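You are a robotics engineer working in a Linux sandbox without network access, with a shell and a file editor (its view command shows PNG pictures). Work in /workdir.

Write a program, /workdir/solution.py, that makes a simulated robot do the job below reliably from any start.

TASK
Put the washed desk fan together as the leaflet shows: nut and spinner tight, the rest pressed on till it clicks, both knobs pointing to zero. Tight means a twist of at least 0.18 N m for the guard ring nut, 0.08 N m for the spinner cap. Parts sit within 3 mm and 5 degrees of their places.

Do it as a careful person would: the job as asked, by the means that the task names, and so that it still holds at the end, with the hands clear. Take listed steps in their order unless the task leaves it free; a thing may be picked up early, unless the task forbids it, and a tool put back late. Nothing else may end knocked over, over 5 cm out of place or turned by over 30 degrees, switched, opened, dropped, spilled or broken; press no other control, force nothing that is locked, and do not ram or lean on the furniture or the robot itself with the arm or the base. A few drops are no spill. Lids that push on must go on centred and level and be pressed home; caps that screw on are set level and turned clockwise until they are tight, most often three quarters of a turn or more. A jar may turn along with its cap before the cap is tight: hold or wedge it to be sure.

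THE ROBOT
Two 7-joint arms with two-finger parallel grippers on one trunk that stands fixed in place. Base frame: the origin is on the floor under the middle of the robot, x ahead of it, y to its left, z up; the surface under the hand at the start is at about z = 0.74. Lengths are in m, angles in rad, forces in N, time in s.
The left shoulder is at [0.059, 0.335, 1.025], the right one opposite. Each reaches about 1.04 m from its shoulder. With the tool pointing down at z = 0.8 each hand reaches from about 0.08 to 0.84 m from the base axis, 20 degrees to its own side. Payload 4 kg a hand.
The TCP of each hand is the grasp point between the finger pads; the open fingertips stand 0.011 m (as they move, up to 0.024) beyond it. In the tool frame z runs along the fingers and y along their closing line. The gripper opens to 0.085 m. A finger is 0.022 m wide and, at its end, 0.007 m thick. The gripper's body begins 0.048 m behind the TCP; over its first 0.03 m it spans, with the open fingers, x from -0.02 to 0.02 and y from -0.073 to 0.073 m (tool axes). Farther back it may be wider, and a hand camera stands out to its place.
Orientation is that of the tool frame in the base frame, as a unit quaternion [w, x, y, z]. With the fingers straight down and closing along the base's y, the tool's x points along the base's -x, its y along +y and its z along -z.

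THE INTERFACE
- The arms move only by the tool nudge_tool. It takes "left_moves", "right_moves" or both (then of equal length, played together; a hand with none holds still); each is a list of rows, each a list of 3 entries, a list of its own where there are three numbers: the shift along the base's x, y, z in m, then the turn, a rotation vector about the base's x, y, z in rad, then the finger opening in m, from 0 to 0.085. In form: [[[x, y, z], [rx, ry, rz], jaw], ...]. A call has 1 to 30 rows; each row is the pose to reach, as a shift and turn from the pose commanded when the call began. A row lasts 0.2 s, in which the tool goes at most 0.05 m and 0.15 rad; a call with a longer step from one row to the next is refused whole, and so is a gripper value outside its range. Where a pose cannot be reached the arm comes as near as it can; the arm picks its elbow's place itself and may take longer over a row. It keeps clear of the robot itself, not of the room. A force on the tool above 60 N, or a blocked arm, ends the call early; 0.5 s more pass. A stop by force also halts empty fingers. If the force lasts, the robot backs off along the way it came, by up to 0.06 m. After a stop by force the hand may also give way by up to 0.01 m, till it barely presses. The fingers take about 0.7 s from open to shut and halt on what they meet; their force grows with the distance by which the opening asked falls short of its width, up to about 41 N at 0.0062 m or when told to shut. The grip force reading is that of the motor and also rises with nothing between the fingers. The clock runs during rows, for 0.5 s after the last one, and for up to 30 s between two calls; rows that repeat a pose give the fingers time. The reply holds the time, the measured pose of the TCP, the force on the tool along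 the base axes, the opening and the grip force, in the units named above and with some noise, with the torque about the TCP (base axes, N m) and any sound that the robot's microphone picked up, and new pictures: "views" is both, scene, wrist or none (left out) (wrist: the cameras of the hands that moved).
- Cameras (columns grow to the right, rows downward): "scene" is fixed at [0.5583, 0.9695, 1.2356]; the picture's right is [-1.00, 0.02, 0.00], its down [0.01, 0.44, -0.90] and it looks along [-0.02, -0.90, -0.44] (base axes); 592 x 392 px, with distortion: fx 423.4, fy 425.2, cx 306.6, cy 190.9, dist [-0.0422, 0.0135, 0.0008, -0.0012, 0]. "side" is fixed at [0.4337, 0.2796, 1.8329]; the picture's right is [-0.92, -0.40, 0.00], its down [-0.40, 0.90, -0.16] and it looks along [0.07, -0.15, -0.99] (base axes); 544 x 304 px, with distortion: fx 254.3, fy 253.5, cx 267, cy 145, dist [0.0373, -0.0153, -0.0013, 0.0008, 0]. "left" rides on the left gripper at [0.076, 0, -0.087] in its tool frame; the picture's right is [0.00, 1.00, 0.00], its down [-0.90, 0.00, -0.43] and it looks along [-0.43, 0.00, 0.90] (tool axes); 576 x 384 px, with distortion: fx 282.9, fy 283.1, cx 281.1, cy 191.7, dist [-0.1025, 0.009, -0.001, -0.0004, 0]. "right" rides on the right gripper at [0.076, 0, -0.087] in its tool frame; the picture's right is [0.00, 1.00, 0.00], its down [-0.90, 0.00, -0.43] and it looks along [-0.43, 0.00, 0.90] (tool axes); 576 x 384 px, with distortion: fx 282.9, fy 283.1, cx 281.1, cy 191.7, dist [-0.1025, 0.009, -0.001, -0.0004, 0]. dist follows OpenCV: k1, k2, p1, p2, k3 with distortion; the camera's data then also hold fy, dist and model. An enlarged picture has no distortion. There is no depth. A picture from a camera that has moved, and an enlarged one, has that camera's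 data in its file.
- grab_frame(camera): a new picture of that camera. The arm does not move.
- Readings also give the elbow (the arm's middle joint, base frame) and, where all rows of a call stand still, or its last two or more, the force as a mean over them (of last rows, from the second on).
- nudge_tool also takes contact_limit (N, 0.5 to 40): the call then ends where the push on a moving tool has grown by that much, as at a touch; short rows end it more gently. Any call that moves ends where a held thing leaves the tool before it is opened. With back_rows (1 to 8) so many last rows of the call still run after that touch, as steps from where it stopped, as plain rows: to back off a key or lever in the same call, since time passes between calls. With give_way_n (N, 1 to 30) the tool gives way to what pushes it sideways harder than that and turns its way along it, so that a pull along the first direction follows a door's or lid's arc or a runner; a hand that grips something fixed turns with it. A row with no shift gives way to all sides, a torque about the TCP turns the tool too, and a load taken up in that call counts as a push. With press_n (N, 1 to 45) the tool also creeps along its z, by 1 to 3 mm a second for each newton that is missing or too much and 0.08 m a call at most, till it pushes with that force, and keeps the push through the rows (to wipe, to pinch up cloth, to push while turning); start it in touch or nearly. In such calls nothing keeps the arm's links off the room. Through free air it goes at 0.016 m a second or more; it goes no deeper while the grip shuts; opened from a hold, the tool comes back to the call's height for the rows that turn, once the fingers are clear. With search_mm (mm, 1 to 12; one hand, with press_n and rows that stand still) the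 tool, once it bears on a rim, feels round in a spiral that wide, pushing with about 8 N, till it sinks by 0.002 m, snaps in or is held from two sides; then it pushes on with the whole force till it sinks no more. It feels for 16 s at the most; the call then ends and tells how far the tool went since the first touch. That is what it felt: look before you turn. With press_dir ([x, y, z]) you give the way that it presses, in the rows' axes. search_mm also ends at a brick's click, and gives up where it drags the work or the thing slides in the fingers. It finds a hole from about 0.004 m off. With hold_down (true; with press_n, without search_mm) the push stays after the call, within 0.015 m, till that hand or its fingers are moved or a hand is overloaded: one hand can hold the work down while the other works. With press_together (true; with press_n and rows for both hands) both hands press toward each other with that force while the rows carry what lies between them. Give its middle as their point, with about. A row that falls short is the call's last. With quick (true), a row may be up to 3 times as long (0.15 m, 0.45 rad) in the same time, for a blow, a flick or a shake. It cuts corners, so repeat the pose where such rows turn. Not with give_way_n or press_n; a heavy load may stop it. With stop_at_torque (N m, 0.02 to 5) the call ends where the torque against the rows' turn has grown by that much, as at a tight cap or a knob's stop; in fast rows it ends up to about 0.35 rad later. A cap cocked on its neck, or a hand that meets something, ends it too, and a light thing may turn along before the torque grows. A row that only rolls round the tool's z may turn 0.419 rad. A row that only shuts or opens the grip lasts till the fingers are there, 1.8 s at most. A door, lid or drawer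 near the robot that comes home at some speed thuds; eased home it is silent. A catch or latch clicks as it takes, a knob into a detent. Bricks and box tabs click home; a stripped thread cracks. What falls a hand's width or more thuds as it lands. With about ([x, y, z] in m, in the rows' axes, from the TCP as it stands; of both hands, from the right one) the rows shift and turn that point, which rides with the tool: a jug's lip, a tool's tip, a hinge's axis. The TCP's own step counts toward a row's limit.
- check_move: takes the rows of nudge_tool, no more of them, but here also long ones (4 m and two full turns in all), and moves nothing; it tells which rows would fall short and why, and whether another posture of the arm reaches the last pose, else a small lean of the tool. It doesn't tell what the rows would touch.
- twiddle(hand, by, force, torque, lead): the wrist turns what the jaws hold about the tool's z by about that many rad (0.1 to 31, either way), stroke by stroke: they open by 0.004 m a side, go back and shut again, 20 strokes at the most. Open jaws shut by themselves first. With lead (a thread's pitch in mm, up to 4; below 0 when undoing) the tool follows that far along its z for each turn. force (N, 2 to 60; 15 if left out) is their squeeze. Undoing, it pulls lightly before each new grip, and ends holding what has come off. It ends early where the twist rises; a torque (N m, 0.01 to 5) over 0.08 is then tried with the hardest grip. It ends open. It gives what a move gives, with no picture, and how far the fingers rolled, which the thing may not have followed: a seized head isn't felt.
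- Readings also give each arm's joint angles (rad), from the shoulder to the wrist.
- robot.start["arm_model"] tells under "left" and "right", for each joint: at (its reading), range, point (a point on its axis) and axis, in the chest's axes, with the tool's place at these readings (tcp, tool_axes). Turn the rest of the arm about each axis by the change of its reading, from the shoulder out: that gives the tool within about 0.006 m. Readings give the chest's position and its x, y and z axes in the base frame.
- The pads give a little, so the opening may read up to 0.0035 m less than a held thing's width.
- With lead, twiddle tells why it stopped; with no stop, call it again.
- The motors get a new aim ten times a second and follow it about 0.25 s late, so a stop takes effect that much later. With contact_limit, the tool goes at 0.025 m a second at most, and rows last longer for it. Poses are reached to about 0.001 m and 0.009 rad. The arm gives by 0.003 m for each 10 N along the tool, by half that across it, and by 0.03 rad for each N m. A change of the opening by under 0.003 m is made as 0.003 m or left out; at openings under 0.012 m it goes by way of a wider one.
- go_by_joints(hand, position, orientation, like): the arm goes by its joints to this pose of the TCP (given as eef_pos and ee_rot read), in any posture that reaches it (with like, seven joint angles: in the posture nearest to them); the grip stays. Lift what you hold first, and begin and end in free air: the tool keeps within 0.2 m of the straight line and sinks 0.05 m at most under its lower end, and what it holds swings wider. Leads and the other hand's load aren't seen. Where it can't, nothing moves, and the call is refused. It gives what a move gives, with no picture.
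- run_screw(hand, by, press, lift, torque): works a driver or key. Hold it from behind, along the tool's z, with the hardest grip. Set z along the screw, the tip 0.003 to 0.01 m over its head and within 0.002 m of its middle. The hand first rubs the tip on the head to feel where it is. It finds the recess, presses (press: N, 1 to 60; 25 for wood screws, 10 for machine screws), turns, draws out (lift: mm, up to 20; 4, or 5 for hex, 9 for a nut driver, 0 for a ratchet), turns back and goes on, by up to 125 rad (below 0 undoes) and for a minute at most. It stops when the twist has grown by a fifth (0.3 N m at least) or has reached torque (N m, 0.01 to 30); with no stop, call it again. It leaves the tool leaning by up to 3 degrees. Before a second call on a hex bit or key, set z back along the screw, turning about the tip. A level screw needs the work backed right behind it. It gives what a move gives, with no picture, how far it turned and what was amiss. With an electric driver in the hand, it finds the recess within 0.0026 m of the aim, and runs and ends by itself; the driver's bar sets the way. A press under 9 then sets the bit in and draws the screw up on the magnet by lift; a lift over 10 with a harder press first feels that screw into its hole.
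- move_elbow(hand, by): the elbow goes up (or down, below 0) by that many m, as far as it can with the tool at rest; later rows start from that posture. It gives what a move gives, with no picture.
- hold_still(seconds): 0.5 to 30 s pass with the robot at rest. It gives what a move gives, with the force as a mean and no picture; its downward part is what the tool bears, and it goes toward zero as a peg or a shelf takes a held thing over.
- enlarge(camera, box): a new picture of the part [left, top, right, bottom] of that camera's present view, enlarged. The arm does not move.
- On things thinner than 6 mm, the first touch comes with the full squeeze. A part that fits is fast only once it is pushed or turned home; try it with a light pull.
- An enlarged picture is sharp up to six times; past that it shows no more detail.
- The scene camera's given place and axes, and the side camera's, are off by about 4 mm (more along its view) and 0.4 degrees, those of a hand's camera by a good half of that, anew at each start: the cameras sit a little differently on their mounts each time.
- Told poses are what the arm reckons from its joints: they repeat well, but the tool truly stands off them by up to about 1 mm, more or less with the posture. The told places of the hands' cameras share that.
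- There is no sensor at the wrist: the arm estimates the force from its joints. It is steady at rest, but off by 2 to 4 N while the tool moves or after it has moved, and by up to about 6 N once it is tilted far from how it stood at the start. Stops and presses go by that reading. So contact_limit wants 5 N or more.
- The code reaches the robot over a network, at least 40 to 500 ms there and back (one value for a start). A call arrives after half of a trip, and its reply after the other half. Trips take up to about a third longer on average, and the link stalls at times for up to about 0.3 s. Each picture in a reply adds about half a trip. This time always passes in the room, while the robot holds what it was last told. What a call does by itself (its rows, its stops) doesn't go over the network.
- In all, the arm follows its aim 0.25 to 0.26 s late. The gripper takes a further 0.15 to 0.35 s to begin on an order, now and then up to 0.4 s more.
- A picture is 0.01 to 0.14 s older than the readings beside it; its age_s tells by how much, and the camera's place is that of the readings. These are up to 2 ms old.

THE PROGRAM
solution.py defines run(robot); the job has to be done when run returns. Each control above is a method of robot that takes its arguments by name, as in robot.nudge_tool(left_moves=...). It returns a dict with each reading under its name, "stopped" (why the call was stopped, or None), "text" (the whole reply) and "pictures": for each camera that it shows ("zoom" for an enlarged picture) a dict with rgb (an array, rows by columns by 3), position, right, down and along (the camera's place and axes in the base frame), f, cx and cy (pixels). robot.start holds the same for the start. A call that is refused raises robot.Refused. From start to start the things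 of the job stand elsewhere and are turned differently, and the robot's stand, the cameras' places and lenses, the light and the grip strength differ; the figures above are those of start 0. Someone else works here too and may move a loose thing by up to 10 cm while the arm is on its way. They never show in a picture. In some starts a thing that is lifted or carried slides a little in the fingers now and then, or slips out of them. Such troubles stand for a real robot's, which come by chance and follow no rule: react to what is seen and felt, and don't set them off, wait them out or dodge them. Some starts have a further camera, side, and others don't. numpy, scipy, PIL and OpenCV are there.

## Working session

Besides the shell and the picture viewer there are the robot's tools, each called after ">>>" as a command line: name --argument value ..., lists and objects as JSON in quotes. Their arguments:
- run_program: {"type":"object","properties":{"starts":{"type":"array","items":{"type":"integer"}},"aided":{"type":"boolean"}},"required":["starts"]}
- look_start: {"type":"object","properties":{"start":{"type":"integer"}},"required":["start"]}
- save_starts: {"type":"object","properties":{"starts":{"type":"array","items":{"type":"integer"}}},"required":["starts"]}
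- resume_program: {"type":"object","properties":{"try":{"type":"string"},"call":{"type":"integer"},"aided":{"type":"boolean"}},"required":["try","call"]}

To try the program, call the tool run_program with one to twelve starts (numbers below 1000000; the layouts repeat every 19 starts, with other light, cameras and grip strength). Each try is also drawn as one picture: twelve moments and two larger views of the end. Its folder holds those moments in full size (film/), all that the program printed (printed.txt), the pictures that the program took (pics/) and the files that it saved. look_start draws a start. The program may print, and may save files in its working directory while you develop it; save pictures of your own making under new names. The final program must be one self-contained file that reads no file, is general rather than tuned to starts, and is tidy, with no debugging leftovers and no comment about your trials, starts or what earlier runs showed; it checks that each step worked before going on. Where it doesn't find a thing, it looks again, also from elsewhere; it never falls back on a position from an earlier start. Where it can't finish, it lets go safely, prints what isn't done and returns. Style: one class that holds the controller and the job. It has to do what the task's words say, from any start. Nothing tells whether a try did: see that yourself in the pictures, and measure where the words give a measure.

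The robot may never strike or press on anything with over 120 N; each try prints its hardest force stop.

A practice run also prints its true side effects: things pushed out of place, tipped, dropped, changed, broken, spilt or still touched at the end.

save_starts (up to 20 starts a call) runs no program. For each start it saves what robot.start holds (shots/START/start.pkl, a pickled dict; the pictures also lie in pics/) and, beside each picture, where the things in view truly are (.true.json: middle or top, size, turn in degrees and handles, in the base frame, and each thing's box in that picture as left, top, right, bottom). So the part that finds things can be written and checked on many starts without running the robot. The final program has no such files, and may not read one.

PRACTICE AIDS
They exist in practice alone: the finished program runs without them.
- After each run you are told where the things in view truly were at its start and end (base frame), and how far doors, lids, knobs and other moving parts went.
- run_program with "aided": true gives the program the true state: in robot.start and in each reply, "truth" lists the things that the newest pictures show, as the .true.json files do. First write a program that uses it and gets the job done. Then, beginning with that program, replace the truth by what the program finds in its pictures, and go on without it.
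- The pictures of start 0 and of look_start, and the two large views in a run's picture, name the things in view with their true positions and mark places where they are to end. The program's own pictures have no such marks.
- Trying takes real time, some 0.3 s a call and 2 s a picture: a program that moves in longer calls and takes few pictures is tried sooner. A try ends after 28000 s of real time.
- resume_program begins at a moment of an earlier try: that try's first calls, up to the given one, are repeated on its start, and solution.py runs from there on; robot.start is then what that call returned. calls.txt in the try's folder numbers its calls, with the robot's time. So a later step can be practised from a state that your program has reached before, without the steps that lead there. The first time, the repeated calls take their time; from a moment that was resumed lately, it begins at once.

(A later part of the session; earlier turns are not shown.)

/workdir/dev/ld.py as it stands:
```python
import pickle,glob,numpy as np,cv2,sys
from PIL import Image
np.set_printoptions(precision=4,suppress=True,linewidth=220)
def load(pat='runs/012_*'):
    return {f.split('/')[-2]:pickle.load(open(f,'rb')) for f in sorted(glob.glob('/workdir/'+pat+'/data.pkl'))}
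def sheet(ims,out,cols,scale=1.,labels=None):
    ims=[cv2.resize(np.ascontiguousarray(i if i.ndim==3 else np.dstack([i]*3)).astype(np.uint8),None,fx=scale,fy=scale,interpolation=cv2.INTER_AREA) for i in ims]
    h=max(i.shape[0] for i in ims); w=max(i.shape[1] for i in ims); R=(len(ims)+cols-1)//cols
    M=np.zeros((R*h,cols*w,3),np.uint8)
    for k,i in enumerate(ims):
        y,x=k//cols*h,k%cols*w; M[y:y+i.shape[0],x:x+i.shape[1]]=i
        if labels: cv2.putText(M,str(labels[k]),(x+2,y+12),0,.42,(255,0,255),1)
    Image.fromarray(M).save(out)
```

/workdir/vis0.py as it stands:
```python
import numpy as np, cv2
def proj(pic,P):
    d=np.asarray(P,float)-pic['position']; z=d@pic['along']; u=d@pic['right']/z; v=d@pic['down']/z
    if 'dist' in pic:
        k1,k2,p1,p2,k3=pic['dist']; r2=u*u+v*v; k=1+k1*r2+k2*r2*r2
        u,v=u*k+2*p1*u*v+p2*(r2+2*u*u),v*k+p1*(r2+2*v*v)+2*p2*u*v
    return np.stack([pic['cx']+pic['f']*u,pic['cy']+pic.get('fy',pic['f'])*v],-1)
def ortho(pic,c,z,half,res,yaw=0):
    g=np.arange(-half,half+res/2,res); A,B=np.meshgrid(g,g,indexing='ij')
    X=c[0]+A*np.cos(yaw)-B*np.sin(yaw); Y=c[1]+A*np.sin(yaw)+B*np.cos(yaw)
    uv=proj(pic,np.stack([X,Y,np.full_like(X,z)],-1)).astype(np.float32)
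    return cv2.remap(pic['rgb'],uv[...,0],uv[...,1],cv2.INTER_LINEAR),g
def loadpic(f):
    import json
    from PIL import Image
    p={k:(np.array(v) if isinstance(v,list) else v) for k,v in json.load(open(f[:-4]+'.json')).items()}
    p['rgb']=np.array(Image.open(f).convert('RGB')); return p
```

View /tmp/m.png

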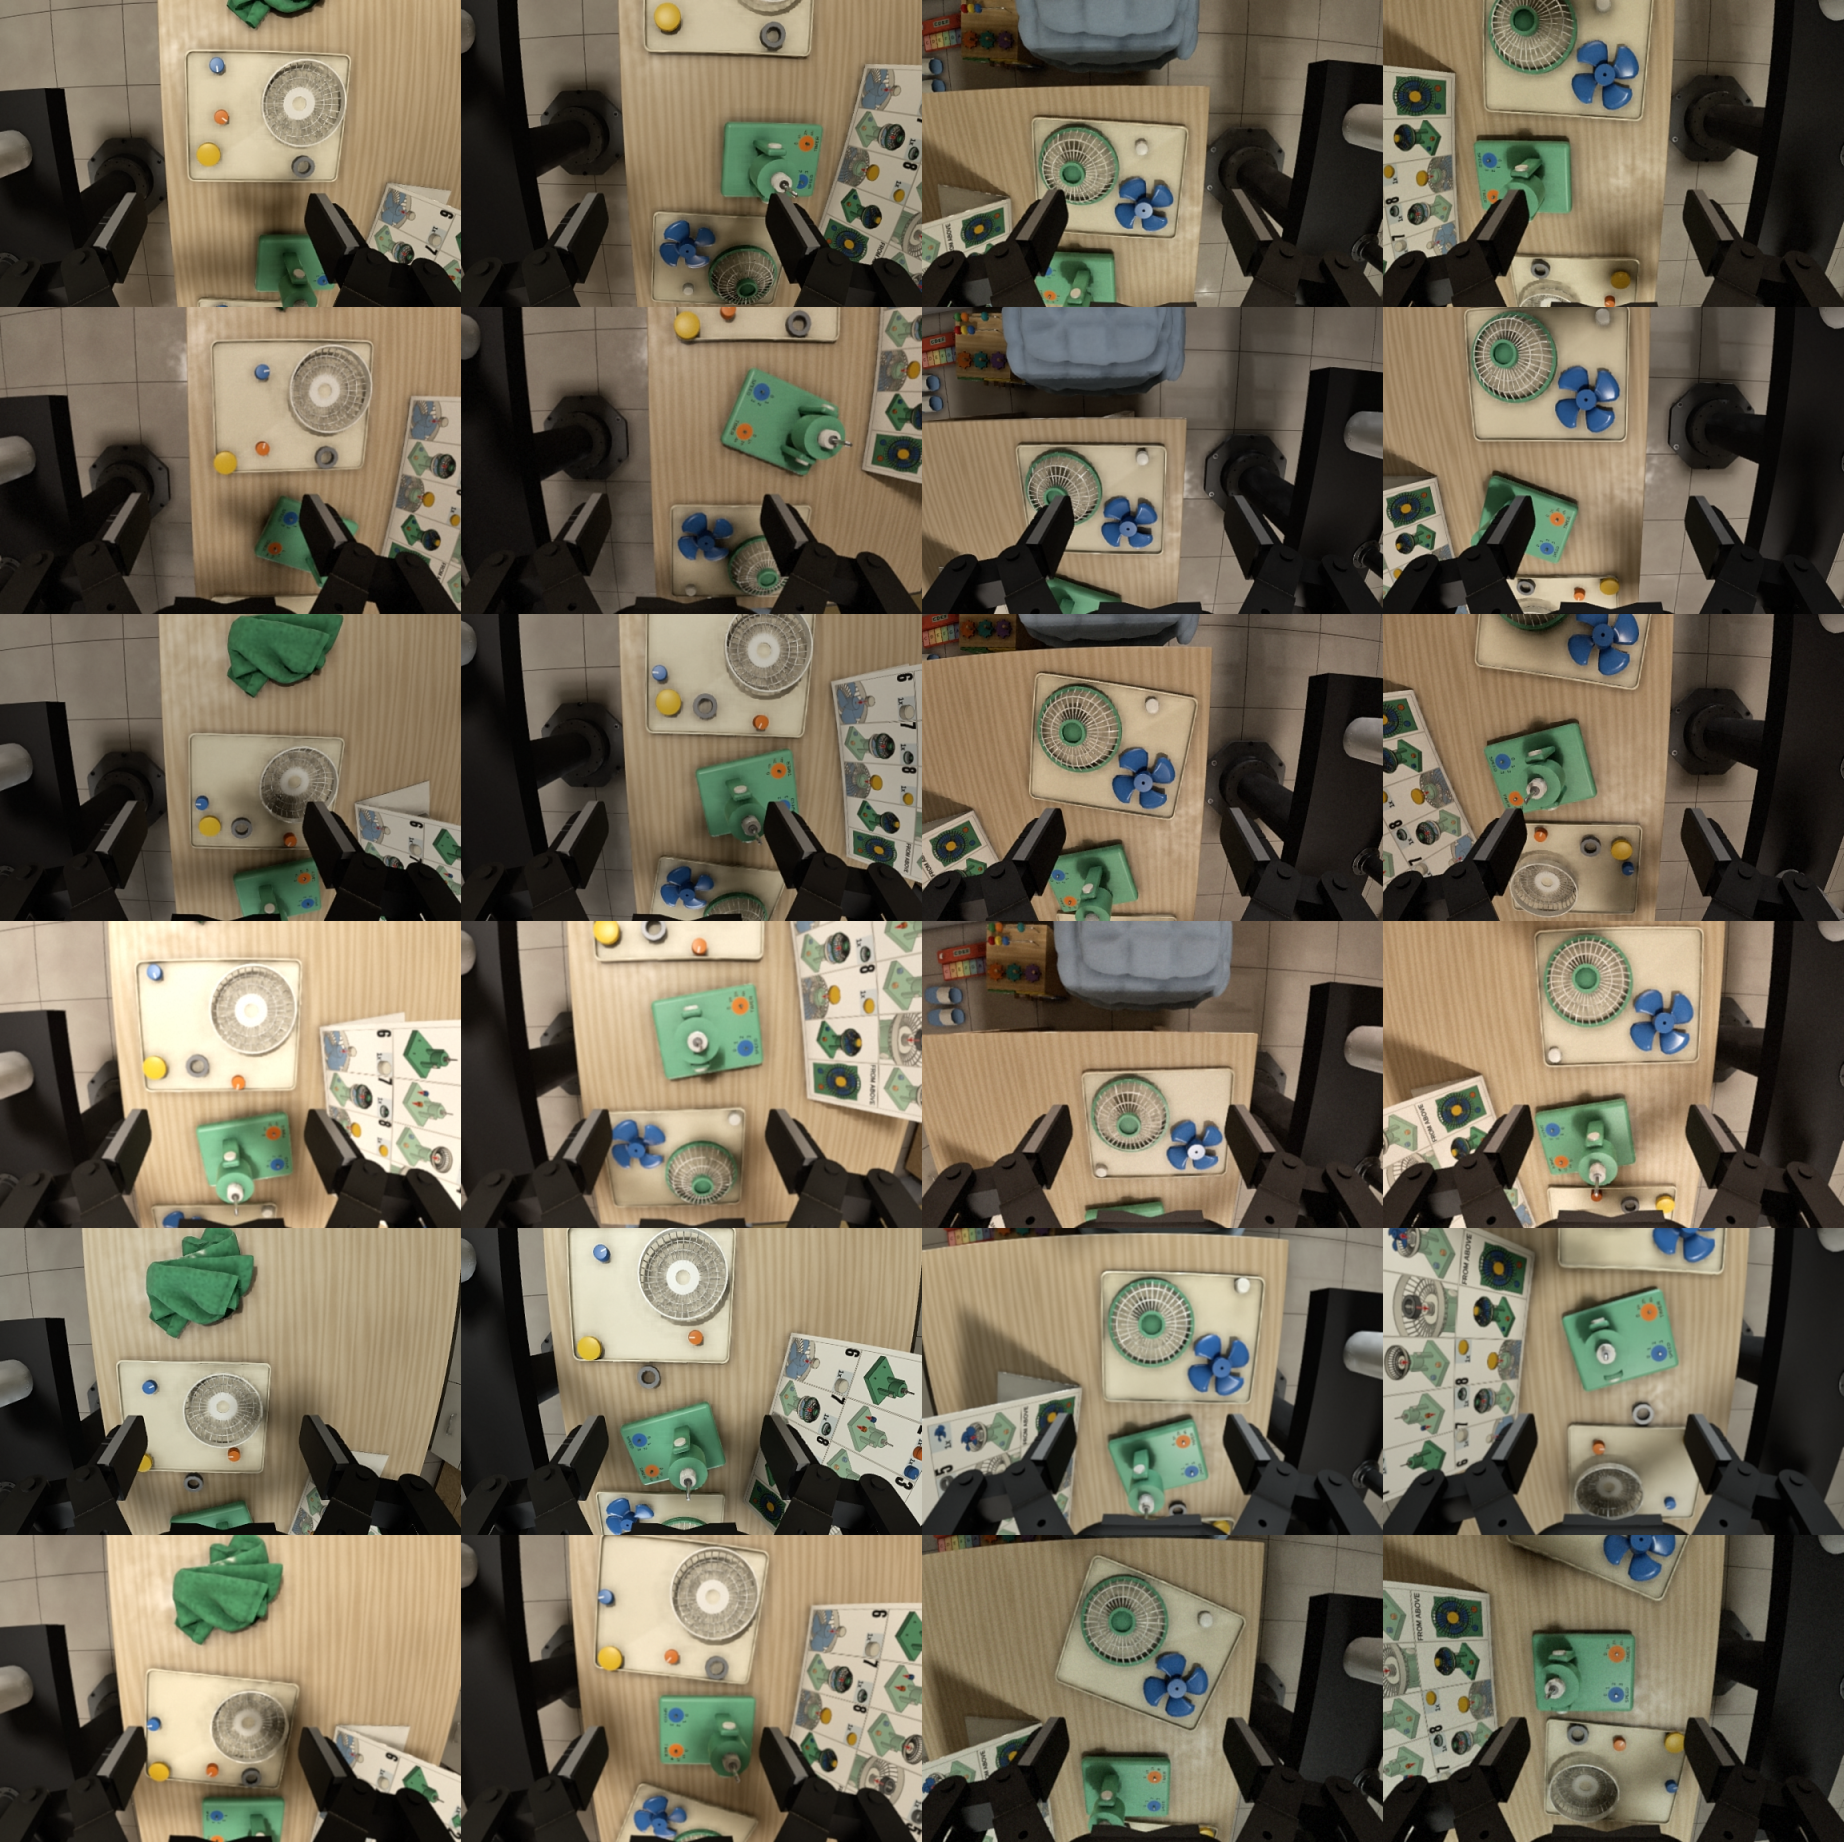

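```bash
cd /workdir && cat > dev/col.py <<'EOF'
import sys; sys.path[:0]=['dev','.']
from ld import *
from vis0 import proj
D=load()
def samp(pic,P):
    uv=proj(pic,P); ok=(uv[:,0]>2)&(uv[:,0]<573)&(uv[:,1]>2)&(uv[:,1]<225)
    if ok.mean()<.9: return None
    uv=uv[ok].round().astype(int); return np.median(pic['rgb'][uv[:,1],uv[:,0]].astype(float),0)
def feat(c): l=np.log(c+8); return np.array([l[2]-l[0],l[1]-(l[0]+l[2])/2,l.mean()])
a=np.linspace(0,6.28,40); ring=lambda c,r,z:np.c_[c[0]+r*np.cos(a),c[1]+r*np.sin(a),z+0*a]
S={}
for k,(rec,T) in D.items():
  for tag,h,pic,p,R in rec:
    if not tag.startswith(('survey','wide')): continue
    X,Y=np.meshgrid(np.arange(.3,.8,.005),np.arange(-.5,.6,.005)); P=np.c_[X.ravel(),Y.ravel(),X.ravel()*0+.744]
    d=P-pic['position']; zz=d@pic['along']; P=P[(zz>.05)&(np.hypot(d@pic['right'],d@pic['down'])<1.3*zz)]
    uv=proj(pic,P); ok=(uv[:,0]>2)&(uv[:,0]<573)&(uv[:,1]>2)&(uv[:,1]<225); uv=uv[ok].round().astype(int)
    c=pic['rgb'][uv[:,1],uv[:,0]].astype(float); l=np.log(c+8); f=np.c_[l[:,2]-l[:,0],l[:,1]-(l[:,0]+l[:,2])/2,l.mean(1)]
    f=f[(f[:,2]>np.percentile(f[:,2],35))]; ref=np.median(f,0); S.setdefault('ref',[]).append(ref)
    for n,r,z in (('speed knob',.008,.761),('timer knob',.008,.761),('hub cover',.015,.762),('guard ring nut',.018,.758),('spinner cap',.006,.76),('rear fan guard',.022,.747),('rear fan guard',.05,.75),('fan rotor',.012,.772),('fan rotor',.045,.76),('front fan guard',.021,.799),('front fan guard',.081,.755)):
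        v=samp(pic,ring(T[n]['centre'],r,z)); o=samp(pic,ring(T[n]['centre'],T[n]['size'][0]/2+.009,.744))
        if v is not None and o is not None: S.setdefault(n+str(r),[]).append(feat(v)-ref); S.setdefault(n+str(r)+' -out',[]).append(feat(v)-feat(o))
    b=T['desk fan base']; y=np.radians(b['yaw']); Rm=np.array([[np.cos(y),-np.sin(y)],[np.sin(y),np.cos(y)]])
    for n,o,r in (('bluedisc',[-.04,-.065],.011),('orangedisc',[.04,-.065],.011),('plate',[0,-.06],.01)):
        v=samp(pic,ring(np.array(b['centre'][:2])+Rm@o,r,.77))
        if v is not None: S.setdefault(n,[]).append(feat(v)-ref)
    for t in 'LR':
        c=T['fan drying tray'+t]['centre']
        v=samp(pic,ring(c,.11,.744))
        if v is not None: S.setdefault('tray',[]).append(feat(v)-ref)
        v=samp(pic,ring([c[0],c[1]+(.16 if t=='L' else -.16)],.01,.74))
        if v is not None: S.setdefault('wood',[]).append(feat(v)-ref)
np.set_printoptions(precision=2)
for k,v in S.items():
    v=np.array(v); print('%-28s'%k,len(v),'B/R',np.percentile(v[:,0],[0,5,50,95,100]),'G',np.percentile(v[:,1],[0,5,50,95,100]),'L',np.percentile(v[:,2],[0,5,50,95,100]))
EOF
python3 dev/col.py
```

```text
ref                          72 B/R [-0.4  -0.36 -0.26 -0.18 -0.15] G [0.02 0.04 0.05 0.07 0.07] L [4.83 4.91 5.08 5.44 5.5 ]
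speed knob0.008              23 B/R [0.43 0.53 0.78 1.05 1.13] G [-0.08 -0.08 -0.06 -0.01 -0.01] L [-0.57 -0.42 -0.2  -0.02  0.01]
speed knob0.008 -out         23 B/R [0.44 0.5  0.72 1.01 1.03] G [-0.08 -0.08 -0.05 -0.01  0.01] L [-0.57 -0.52 -0.36 -0.15 -0.09]
timer knob0.008              25 B/R [-1.49 -1.35 -1.06 -0.37 -0.31] G [-0.07 -0.07  0.06  0.13  0.14] L [-0.86 -0.72 -0.44  0.01  0.12]
timer knob0.008 -out         25 B/R [-1.41 -1.34 -1.04 -0.45 -0.42] G [-0.07 -0.05  0.06  0.15  0.17] L [-0.58 -0.58 -0.46 -0.17 -0.13]
hub cover0.015               20 B/R [-1.56 -1.32 -1.06 -0.67 -0.61] G [0.25 0.28 0.42 0.51 0.57] L [-0.97 -0.43 -0.26  0.01  0.04]
hub cover0.015 -out          20 B/R [-1.22 -1.17 -1.01 -0.7  -0.64] G [0.25 0.28 0.41 0.5  0.54] L [-0.36 -0.34 -0.24 -0.12 -0.06]
guard ring nut0.018          24 B/R [0.09 0.1  0.16 0.28 0.31] G [-0.05 -0.05 -0.04 -0.02 -0.02] L [-0.74 -0.55 -0.27  0.03  0.05]
guard ring nut0.018 -out     24 B/R [0.08 0.1  0.15 0.35 0.37] G [-0.05 -0.05 -0.04 -0.03 -0.03] L [-0.46 -0.44 -0.26  0.07  0.15]
rear fan guard0.022          15 B/R [0.11 0.11 0.15 0.18 0.2 ] G [-0.04 -0.04 -0.03 -0.02 -0.02] L [0.08 0.09 0.23 0.34 0.37]
rear fan guard0.022 -out     15 B/R [0.07 0.07 0.14 0.2  0.21] G [-0.04 -0.03 -0.03 -0.01 -0.01] L [0.06 0.08 0.29 0.58 0.58]
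rear fan guard0.05           15 B/R [-0.    0.    0.06  0.09  0.11] G [-0.02 -0.02 -0.02 -0.01 -0.01] L [-0.16 -0.14 -0.09  0.09  0.17]
rear fan guard0.05 -out      15 B/R [-0.03 -0.03  0.04  0.1   0.1 ] G [-0.03 -0.03 -0.01  0.    0.01] L [-0.18 -0.16 -0.01  0.25  0.26]
tray                         17 B/R [-0.09 -0.08  0.03  0.18  0.21] G [-0.06 -0.04 -0.    0.01  0.02] L [-0.14 -0.08  0.04  0.15  0.16]
wood                         42 B/R [-0.26 -0.21 -0.09  0.    0.02] G [-0.01 -0.01  0.    0.01  0.03] L [-0.66 -0.46 -0.    0.08  0.15]
orangedisc                   16 B/R [-1.6  -1.56 -1.23 -0.63 -0.59] G [-0.    0.02  0.12  0.17  0.17] L [-1.17 -1.1  -0.51 -0.2  -0.18]
plate                        14 B/R [0.16 0.29 0.4  0.48 0.49] G [0.19 0.19 0.29 0.34 0.34] L [-0.87 -0.79 -0.22  0.    0.03]
spinner cap0.006             16 B/R [0.08 0.11 0.15 0.21 0.26] G [-0.03 -0.03 -0.03 -0.02 -0.  ] L [0.1  0.13 0.27 0.4  0.43]
spinner cap0.006 -out        16 B/R [0.1  0.11 0.13 0.17 0.17] G [-0.04 -0.04 -0.03 -0.02 -0.02] L [0.09 0.11 0.15 0.24 0.26]
fan rotor0.012               13 B/R [0.44 0.74 1.15 1.21 1.23] G [-0.06 -0.06  0.    0.02  0.02] L [-0.55 -0.53 -0.43 -0.1   0.22]
fan rotor0.012 -out          13 B/R [0.37 0.69 1.1  1.2  1.21] G [-0.06 -0.05  0.    0.02  0.03] L [-0.54 -0.53 -0.46 -0.17  0.15]
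fan rotor0.045               13 B/R [1.06 1.07 1.15 1.2  1.2 ] G [-0.02 -0.01  0.02  0.05  0.05] L [-0.61 -0.59 -0.5  -0.41 -0.37]
fan rotor0.045 -out          13 B/R [0.97 1.   1.11 1.16 1.2 ] G [-0.01 -0.    0.02  0.04  0.04] L [-0.62 -0.61 -0.57 -0.51 -0.49]
bluedisc                     15 B/R [0.86 0.95 1.21 1.34 1.37] G [-0.04 -0.02  0.03  0.07  0.08] L [-1.45 -1.29 -0.46 -0.31 -0.26]
front fan guard0.021         12 B/R [0.3  0.31 0.34 0.38 0.38] G [0.19 0.19 0.24 0.27 0.28] L [-0.43 -0.36 -0.24 -0.08 -0.05]
front fan guard0.021 -out    12 B/R [0.26 0.27 0.32 0.37 0.38] G [0.09 0.14 0.23 0.27 0.28] L [-0.27 -0.27 -0.22 -0.16 -0.14]
front fan guard0.081         12 B/R [0.17 0.19 0.3  0.34 0.34] G [0.14 0.16 0.22 0.26 0.26] L [-0.38 -0.37 -0.28 -0.2  -0.18]
front fan guard0.081 -out    12 B/R [0.14 0.19 0.27 0.32 0.33] G [0.13 0.13 0.2  0.25 0.27] L [-0.37 -0.36 -0.29 -0.14 -0.05]
```

```bash
cd /workdir && python3 -c "
import sys; sys.path.insert(0,'dev')
from ld import *
D=load()
sheet([r[2]['rgb'] for k,(rec,T) in D.items() for r in rec if r[0].startswith('low')],'/tmp/m.png',8,.42)"
```

```text
(no output)
```

View /tmp/m.png

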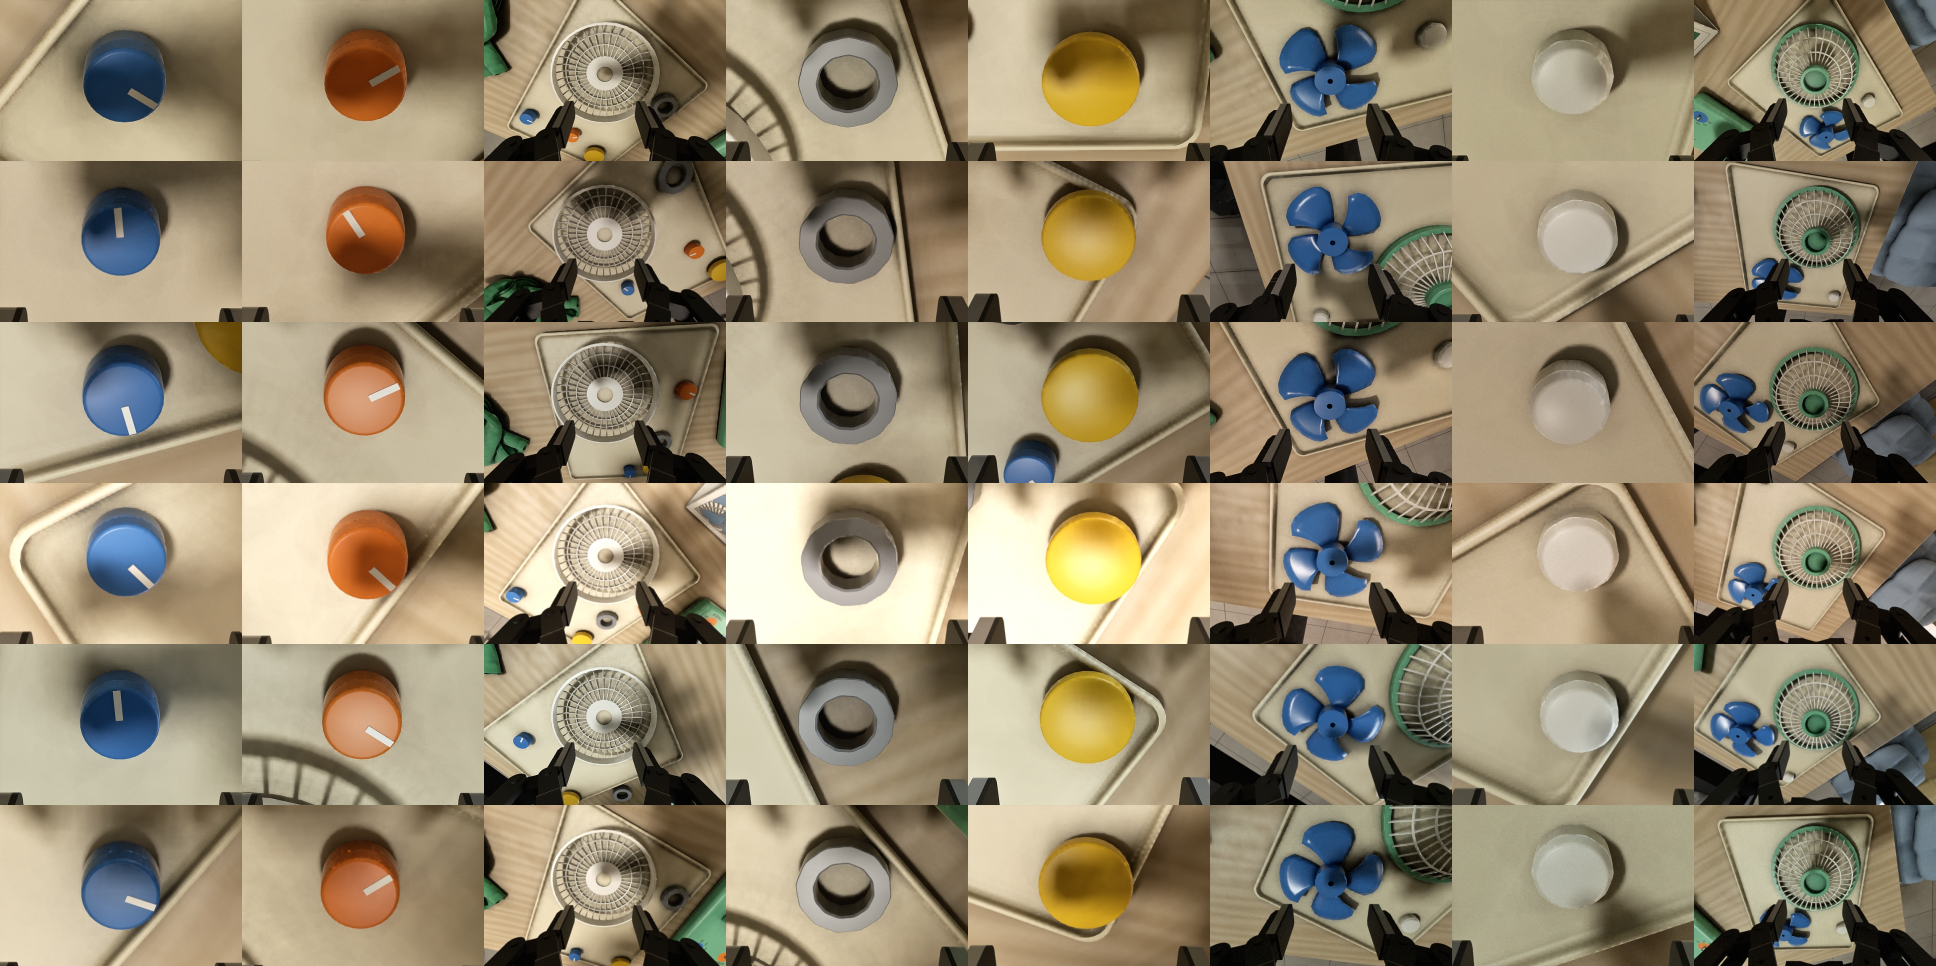

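```bash
cd /workdir && cat > dev/fit.py <<'EOF'
import numpy as np, cv2
from scipy.spatial.transform import Rotation as Rot
from scipy.optimize import least_squares
def spin(v): return Rot.from_rotvec(v).as_matrix()
def project(pic,P):
    d=np.asarray(P,float)-pic['position']; z=np.maximum(d@pic['along'],1e-3); u=d@pic['right']/z; v=d@pic['down']/z
    if 'dist' in pic:
        k1,k2,p1,p2,k3=pic['dist']; r2=u*u+v*v; k=1+r2*(k1+r2*(k2+r2*k3))
        u,v=u*k+2*p1*u*v+p2*(r2+2*u*u),v*k+p1*(r2+2*v*v)+2*p2*u*v
    return np.stack([pic['cx']+pic['f']*u,pic['cy']+pic.get('fy',pic['f'])*v],-1)
def tones(rgb):
    r,g,b=np.moveaxis(np.log(rgb.astype(np.float32)+8),-1,0)
    return np.dstack([b-r,g-(r+b)/2,(r+g+b)/3])
def sample(img,uv,border=0):
    uv=uv.astype(np.float32); return cv2.remap(img,uv[...,0],uv[...,1],cv2.INTER_LINEAR,borderValue=(border,)*4)
def corrected(pic,m):
    R=np.column_stack([pic['right'],pic['down'],pic['along']]); N=R@spin(m[3:])
    return dict(pic,position=np.array(pic['position'])+R@m[:3],right=N[:,0],down=N[:,1],along=N[:,2])
W=np.float32([2.5,3.5,.8])
def outline(pic,rings,c,n=72):
    a=np.arange(n)*2*np.pi/n; rad=np.c_[np.cos(a),np.sin(a),0*a]; P=[];N=[];K=[]
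    for k,(r,dz,side) in enumerate(rings):
        p=rad*r+[0,0,dz]; face=((pic['position']-c-p)*rad).sum(1)
        keep=np.ones(n,bool) if side==0 else face*side>0
        P.append(p[keep]); N.append(rad[keep]); K.append(np.full(keep.sum(),k))
    return np.vstack(P),np.vstack(N),np.concatenate(K)
def normals(pic,P,N):
    uv=project(pic,P); t=project(pic,P+1e-4*np.cross([0,0,1],N))-uv
    n=np.c_[t[:,1],-t[:,0]]; n/=np.linalg.norm(n,axis=1)[:,None]
    return uv,n*np.sign(((project(pic,P+1e-4*N)-uv)*n).sum(1))[:,None]
def slopes(pic,sigma):
    t=cv2.GaussianBlur(tones(pic['rgb'])*W,(0,0),sigma); k=sigma*2.5/2
    return cv2.Sobel(t,-1,1,0,ksize=1)*k,cv2.Sobel(t,-1,0,1,ksize=1)*k
def strength(G,uv,n):
    gx,gy=sample(G[0],uv),sample(G[1],uv); nx,ny=n[:,0,None,None],n[:,1,None,None]
    return np.maximum(np.linalg.norm(gx*nx+gy*ny,axis=-1)-np.linalg.norm(gx*ny-gy*nx,axis=-1),0)
def fit(pic,rings,c,span=.008,free=2,dbg=None):
    c=np.array(c,float); scale=pic['f']/((c-pic['position'])@pic['along'])
    P,N,K=outline(pic,rings,c)
    step=max(.0004,1/scale,span/30); g=np.arange(-span,span+step/2,step); off=np.stack(np.meshgrid(g,g,[0]),-1).reshape(-1,3)
    uv,n=normals(pic,c+P,N); s=strength(slopes(pic,max(1,.6*step*scale)),project(pic,(c+P)[:,None]+off),n)
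    c=c+off[np.argmax((s/(s+.2)).mean(0))]
    G=slopes(pic,1.5); x=np.r_[c,0,0]; x0=x.copy()
    for band in (.0012,.0007,.0004,.0003):
        P,N,K=outline(pic,rings,x[:3],120); place=lambda x:x[:3]+P@spin([x[3],x[4],0]).T
        uv,n=normals(pic,place(x),N); w=max(band*scale,1.5); t=np.linspace(-1.5*w,1.5*w,61)
        s=strength(G,uv[:,None]+t[None,:,None]*n[:,None],n)
        k=np.clip(np.argmax(s*np.exp(-.5*(t/w)**2),1),1,59); i=np.arange(len(k))
        for _ in range(6): k=np.clip(k+(s[i,k+1]>s[i,k])-1*(s[i,k-1]>s[i,k]),1,59)
        e=uv+t[k,None]*n; pk=s[i,k]; wt=np.sqrt(pk/(pk+.15))*(pk>.05)*(abs(t[k])<1.4*w)
        def res(v):
            y=np.r_[v,x[free:]]; return np.r_[wt*((project(pic,place(y))-e)*n).sum(1)/scale*1e3,(y-x0)*[1,1,3,.5,.5]]
        x[:free]=least_squares(res,x[:free],loss='cauchy',f_scale=band*400,x_scale=np.array([1e-3]*3+[.05]*2)[:free]).x
    miss=((project(pic,place(x))-e)*n).sum(1)/scale; good=(wt>0)&(abs(miss)<max(.0003,.8/scale))
    if dbg is not None: dbg.update(uv=project(pic,place(x)),e=e,good=good,miss=miss,K=K,P=P,n=n,wt=wt)
    return x,good.mean()
def draw(pic,d):
    im=pic['rgb'].copy()
    for p,g in zip(d['uv'],d['good']): cv2.circle(im,(int(round(p[0])),int(round(p[1]))),1,(0,255,0) if g else (255,0,0),-1)
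    return im
EOF
cat > dev/t1.py <<'EOF'
import sys,time; sys.path[:0]=['dev','.']
from ld import *; from fit import *
D=load()
M={'speed knob':[(.014,-.001,-1),(.014,-.017,1)],'timer knob':[(.014,-.001,-1),(.014,-.017,1)],'hub cover':[(.024,-.0015,-1),(.024,-.010,1)],
'guard ring nut':[(.0228,0,0),(.0135,0,0)],'spinner cap':[(.0138,-.002,-1),(.0138,-.016,1)],'fan rotor':[(.018,0,0),(.003,0,0)],
'front fan guard':[(.024,0,0),(.0175,0,0)],'rear fan guard':[(.014,-.033,0),(.03,-.033,0),(.08,0,0)]}
ims=[];lab=[]
for k,(rec,T) in list(D.items())[:3]:
  for tag,h,pic,p,R in rec:
    if not tag.startswith(('low',)): continue
    n=tag.split(' ',1)[1]; c=np.array([*T[n]['centre'][:2],T[n]['foot_top_z'][1]]); d={}
    pic=corrected(pic,np.zeros(6)); t=time.time(); x,q=fit(pic,M[n],c,free=3,dbg=d)
    print(k,tag,(x[:3]-c)*1e3,'q %.2f'%q,'t %.2f'%(time.time()-t),[round(1e3*np.median(d['miss'][d['K']==j]),2) for j in range(len(M[n]))])
    ims.append(draw(pic,d)); lab.append('%.2f'%q)
sheet(ims[:16],'/tmp/m.png',4,.85,lab)
EOF
python3 dev/t1.py
```

```text
012_start19 low speed knob [-0.5451 -1.6695  0.5075] q 1.00 t 0.06 [np.float64(0.05), np.float64(-0.06)]
012_start19 low timer knob [-1.1753 -1.6009  0.6988] q 1.00 t 0.04 [np.float64(0.02), np.float64(-0.05)]
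012_start19 low rear fan guard [ 0.2169 -1.5845  0.884 ] q 0.37 t 0.06 [np.float64(-0.33), np.float64(-1.0), np.float64(0.22)]
012_start19 low guard ring nut [ 0.6973 -0.7936  6.2   ] q 0.97 t 0.06 [np.float64(0.09), np.float64(-0.11)]
012_start19 low hub cover [-0.7913 -0.371   2.728 ] q 0.99 t 0.04 [np.float64(-0.0), np.float64(-0.03)]
012_start19 low fan rotor [ 1.8437 -0.7401  6.375 ] q 0.81 t 0.04 [np.float64(-0.07), np.float64(0.1)]
012_start19 low spinner cap [-2.7608 -1.1182 -5.614 ] q 0.84 t 0.04 [np.float64(-0.04), np.float64(0.02)]
012_start19 low front fan guard [-1.3174  0.4213 -0.6128] q 0.88 t 0.03 [np.float64(0.11), np.float64(-0.19)]
012_start21 low speed knob [-3.0083  0.1885 -7.2761] q 1.00 t 0.04 [np.float64(0.03), np.float64(-0.04)]
012_start21 low timer knob [-1.4773 -2.2938 -7.8046] q 0.97 t 0.04 [np.float64(0.09), np.float64(-0.06)]
012_start21 low rear fan guard [-0.9318  1.8205 -2.9757] q 0.61 t 0.04 [np.float64(-0.07), np.float64(-0.87), np.float64(0.07)]
012_start21 low guard ring nut [-0.4103  0.5081 -1.1493] q 1.00 t 0.06 [np.float64(0.07), np.float64(-0.09)]
012_start21 low hub cover [-0.7399  2.2611 -6.2676] q 0.97 t 0.04 [np.float64(-0.0), np.float64(0.0)]
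012_start21 low fan rotor [3.2183 0.891  5.7645] q 0.85 t 0.04 [np.float64(0.13), np.float64(-0.1)]
012_start21 low spinner cap [ 0.7881 -4.7987 -7.2409] q 0.90 t 0.04 [np.float64(-0.01), np.float64(0.02)]
012_start21 low front fan guard [-2.2398 -2.9789 -2.8854] q 0.73 t 0.04 [np.float64(0.11), np.float64(-0.55)]
012_start22 low speed knob [-0.3559 -0.5538 -2.261 ] q 1.00 t 0.04 [np.float64(0.05), np.float64(-0.06)]
012_start22 low timer knob [ 0.4181 -0.8026 -1.604 ] q 0.96 t 0.04 [np.float64(0.04), np.float64(-0.06)]
012_start22 low rear fan guard [ 1.2576 -0.8662  1.5204] q 0.62 t 0.04 [np.float64(-0.19), np.float64(-0.89), np.float64(0.09)]
012_start22 low guard ring nut [ 2.1254 -0.8873  3.3739] q 0.97 t 0.05 [np.float64(0.08), np.float64(-0.09)]
012_start22 low hub cover [ 1.09   -0.4657 -0.2178] q 0.98 t 0.04 [np.float64(0.04), np.float64(-0.05)]
012_start22 low fan rotor [0.1228 0.0452 8.8595] q 0.85 t 0.04 [np.float64(0.03), np.float64(-0.09)]
012_start22 low spinner cap [-4.2177  3.4519 -4.5893] q 0.86 t 0.04 [np.float64(-0.06), np.float64(-0.01)]
012_start22 low front fan guard [-3.1732 -1.1005  2.4659] q 0.72 t 0.04 [np.float64(0.11), np.float64(-0.55)]
```

View /tmp/m.png

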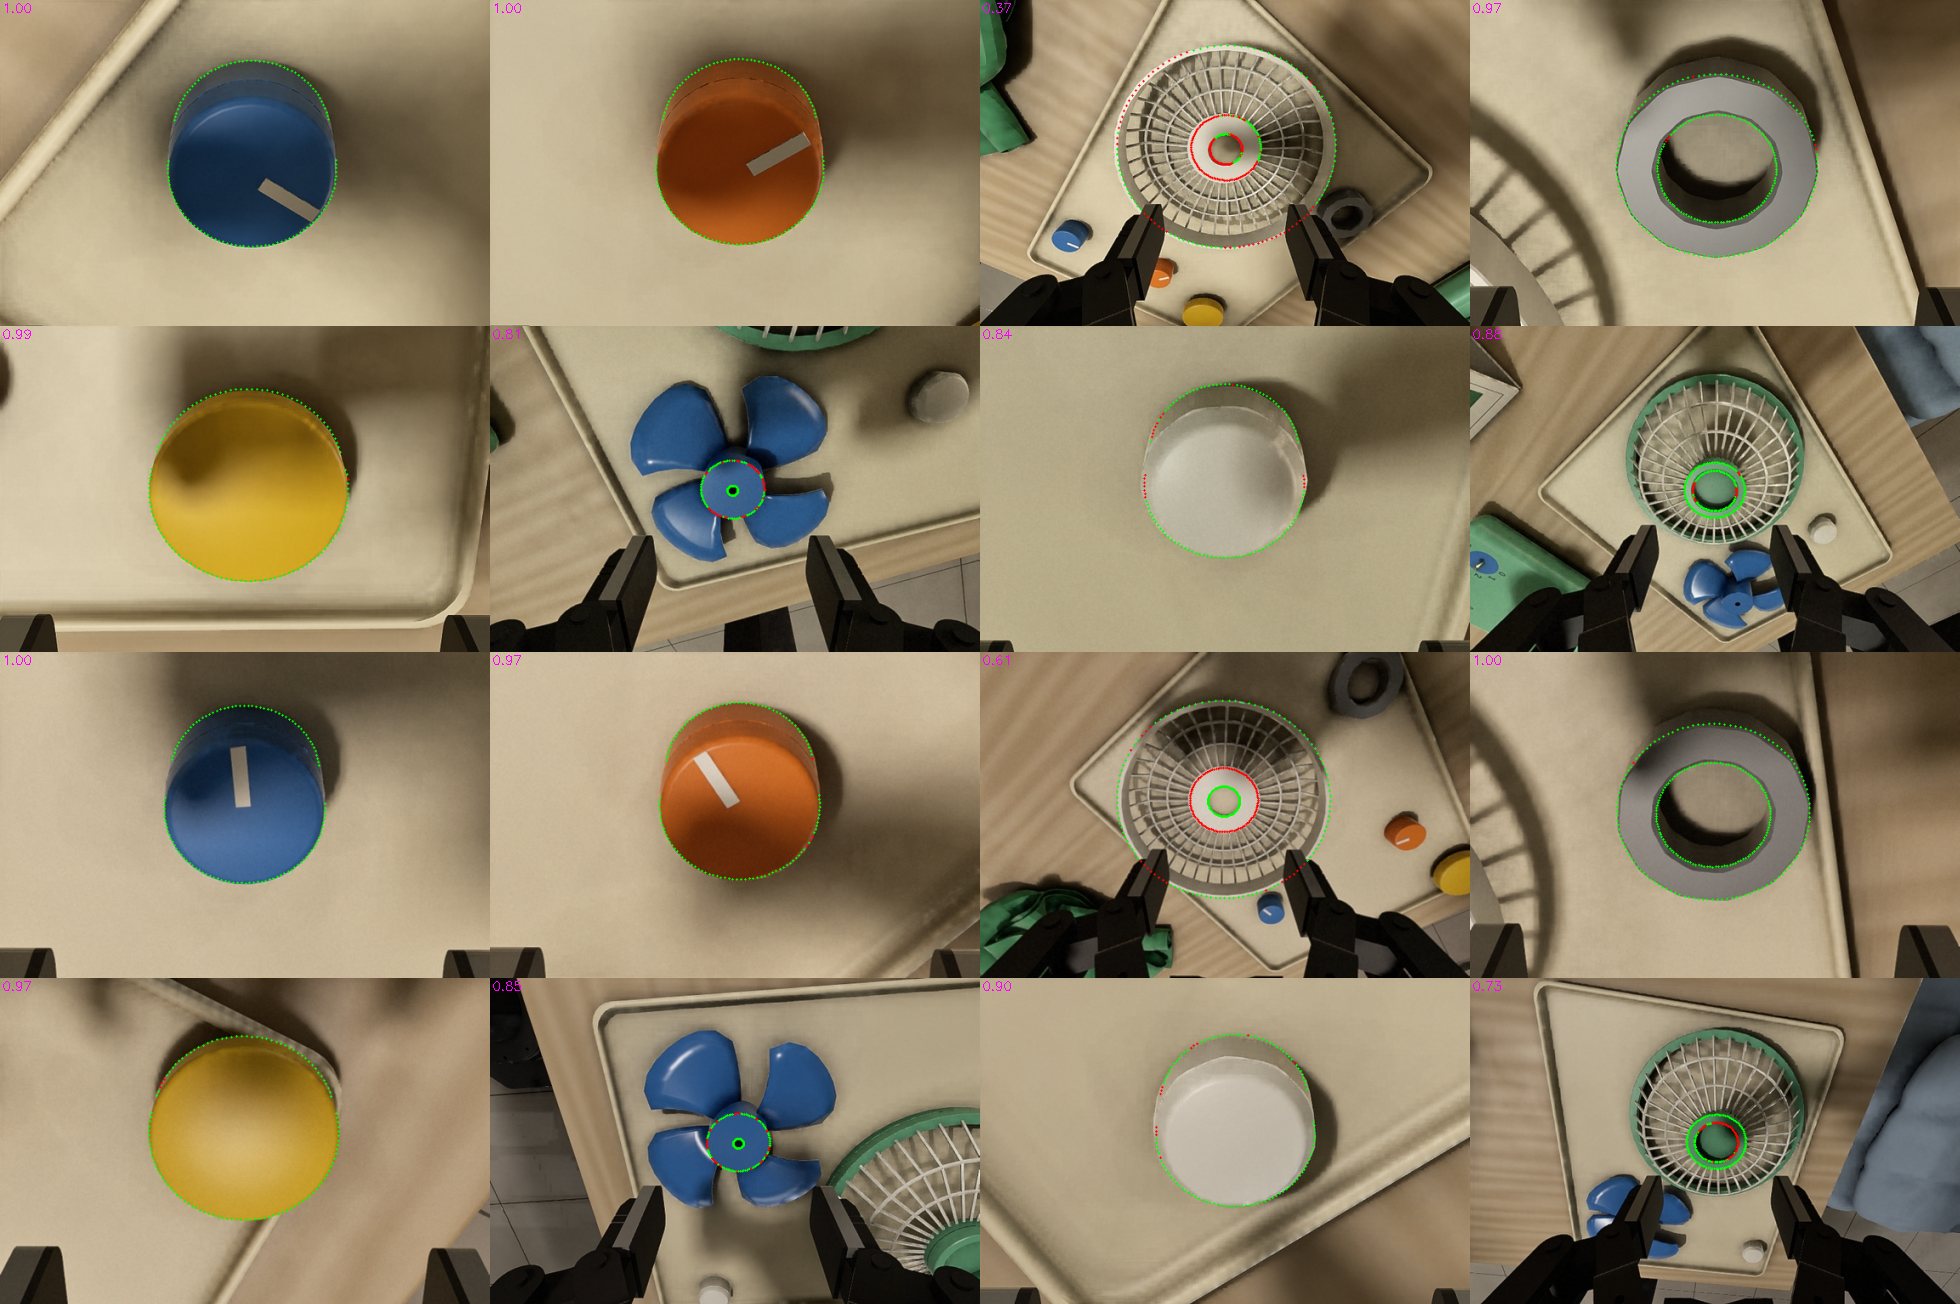

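```bash
cd /workdir && cat > dev/t2.py <<'EOF'
import sys,time; sys.path[:0]=['dev','.']
from ld import *; from fit import *
D=load()
M={'speed knob':[(.014,-.001,-1),(.014,-.017,1)],'timer knob':[(.014,-.001,-1),(.014,-.017,1)],'hub cover':[(.024,-.0015,-1),(.024,-.010,1)],
'guard ring nut':[(.0222,0,0),(.0133,0,0)],'spinner cap':[(.0140,-.002,-1),(.0140,-.016,1)],'fan rotor':[(.0175,0,0),(.003,0,0)],
'front fan guard':[(.024,0,0),(.018,0,0)],'rear fan guard':[(.014,-.033,0),(.031,-.033,0),(.08,0,0)]}
np.set_printoptions(precision=1)
for k,(rec,T) in list(D.items()):
  for tag,h,pic,p,R in rec:
    if not tag.startswith(('low','high','calib')) or 'speed' not in tag: continue
    n=tag.split(' ',1)[1]; c=np.array([*T[n]['centre'][:2],T[n]['foot_top_z'][1]]); d={}
    pic=corrected(pic,np.zeros(6)); x,q=fit(pic,M[n],c,free=3,dbg=d)
    Rc=np.c_[pic['right'],pic['down'],pic['along']]
    print(k,'%-18s'%tag,'true cam',Rc.T@(c-pic['position'])*1e3,'err cam',Rc.T@(x[:3]-c)*1e3,'q %.2f'%q, 'f %.1f'%pic['f'])
EOF
python3 dev/t2.py
```

```text
012_start19 high speed knob    true cam [  0.2 -50.7 282.9] err cam [0.8 0.7 2.9] q 1.00 f 1674.9
012_start19 calib speed knob   true cam [ -0.2 -33.8 246.9] err cam [0.7 1.4 1.6] q 1.00 f 1683.0
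012_start19 calib speed knob   true cam [ -1. -34. 247.] err cam [1.1 1.2 1.8] q 1.00 f 1683.0
012_start19 calib speed knob   true cam [  0.4   0.2 175.1] err cam [1.1 2.  0.2] q 1.00 f 1326.2
012_start19 calib speed knob   true cam [  0.2   0.7 174.8] err cam [ 0.6  2.3 -0.1] q 1.00 f 1315.0
012_start19 low speed knob     true cam [ -0.5  -3.4 183.5] err cam [1.  1.5 0.2] q 1.00 f 1305.2
012_start21 high speed knob    true cam [ -0.6 -52.4 282.9] err cam [-0.3 -1.7 10.2] q 1.00 f 1672.2
012_start21 calib speed knob   true cam [  0.  -33.8 247. ] err cam [-0.6 -0.1  9.6] q 1.00 f 1680.2
012_start21 calib speed knob   true cam [ -0.4 -34.  247.7] err cam [ 1.  -0.9  9.6] q 1.00 f 1683.0
012_start21 calib speed knob   true cam [ -0.7   0.9 174.5] err cam [ 1.  -0.1  8. ] q 1.00 f 1316.7
012_start21 calib speed knob   true cam [  0.4  -0.4 175. ] err cam [-0.5  0.8  7.7] q 1.00 f 1316.7
012_start21 low speed knob     true cam [ -0.4  -3.3 183.8] err cam [-0.4 -0.4  7.9] q 1.00 f 1300.4
012_start22 high speed knob    true cam [ -0.8 -52.2 282.2] err cam [ 0.7 -2.3  4.4] q 1.00 f 1672.2
012_start22 calib speed knob   true cam [  0.4 -34.4 246.6] err cam [-0.6 -1.6  3.4] q 0.98 f 1680.2
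012_start22 calib speed knob   true cam [ -0.2 -35.7 246.9] err cam [ 0.6 -0.7  4. ] q 1.00 f 1681.1
012_start22 calib speed knob   true cam [  0.4   0.6 174.7] err cam [0.8 0.2 2.3] q 1.00 f 1326.2
012_start22 calib speed knob   true cam [  0.5   0.5 175.4] err cam [-0.2 -0.8  1.7] q 1.00 f 1326.2
012_start22 low speed knob     true cam [ -0.6  -3.4 183.3] err cam [ 0.6 -0.8  2.1] q 1.00 f 1300.4
012_start25 high speed knob    true cam [  0.5 -49.6 283. ] err cam [ 1.9 -2.1  8. ] q 1.00 f 1674.9
012_start25 calib speed knob   true cam [  1.  -34.5 247.1] err cam [ 1.  -0.4  5.5] q 1.00 f 1680.2
012_start25 calib speed knob   true cam [ -0.7 -34.3 246.4] err cam [ 2.4 -1.3  7.3] q 0.98 f 1683.0
012_start25 calib speed knob   true cam [ -0.7   0.5 175.3] err cam [ 2.7 -0.4  4.4] q 0.98 f 1325.0
012_start25 calib speed knob   true cam [ -0.    0.4 175. ] err cam [1.5 0.7 4.6] q 0.94 f 1331.8
012_start25 low speed knob     true cam [ -0.7  -3.5 183.4] err cam [ 1.5 -0.8  5. ] q 1.00 f 1294.5
012_start28 high speed knob    true cam [  1.1 -51.3 283.3] err cam [-1.  -1.4  7.4] q 1.00 f 1674.9
012_start28 calib speed knob   true cam [ -0.3 -33.9 246.7] err cam [-1.8 -1.3  6.1] q 1.00 f 1683.0
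012_start28 calib speed knob   true cam [ -0.2 -34.3 246.3] err cam [-1.2 -0.5  7.2] q 1.00 f 1680.2
012_start28 calib speed knob   true cam [  0.5   0.8 175.2] err cam [-0.8  0.2  6.3] q 1.00 f 1331.8
012_start28 calib speed knob   true cam [  0.8   0.5 174.8] err cam [-1.3 -0.6  4.6] q 1.00 f 1326.2
012_start28 low speed knob     true cam [ -1.2  -3.8 184.1] err cam [-0.6 -0.2  5.1] q 1.00 f 1304.2
012_start30 high speed knob    true cam [  0.6 -50.9 283.7] err cam [-0.4  2.8  8.8] q 1.00 f 1674.9
012_start30 calib speed knob   true cam [  0.5 -34.5 246.4] err cam [0.3 2.6 9. ] q 0.97 f 1680.2
012_start30 calib speed knob   true cam [ -0.7 -33.8 247.5] err cam [-1.8  0.3  8.3] q 1.00 f 1683.0
012_start30 calib speed knob   true cam [ -0.1   0.1 174.5] err cam [-2.   1.3  6.5] q 0.99 f 1326.2
012_start30 calib speed knob   true cam [ -0.2   0.5 175.3] err cam [0.1 2.7 7. ] q 0.97 f 1331.8
012_start30 low speed knob     true cam [  0.6  -3.6 183.7] err cam [-0.7  3.5  6.8] q 1.00 f 1300.4
```

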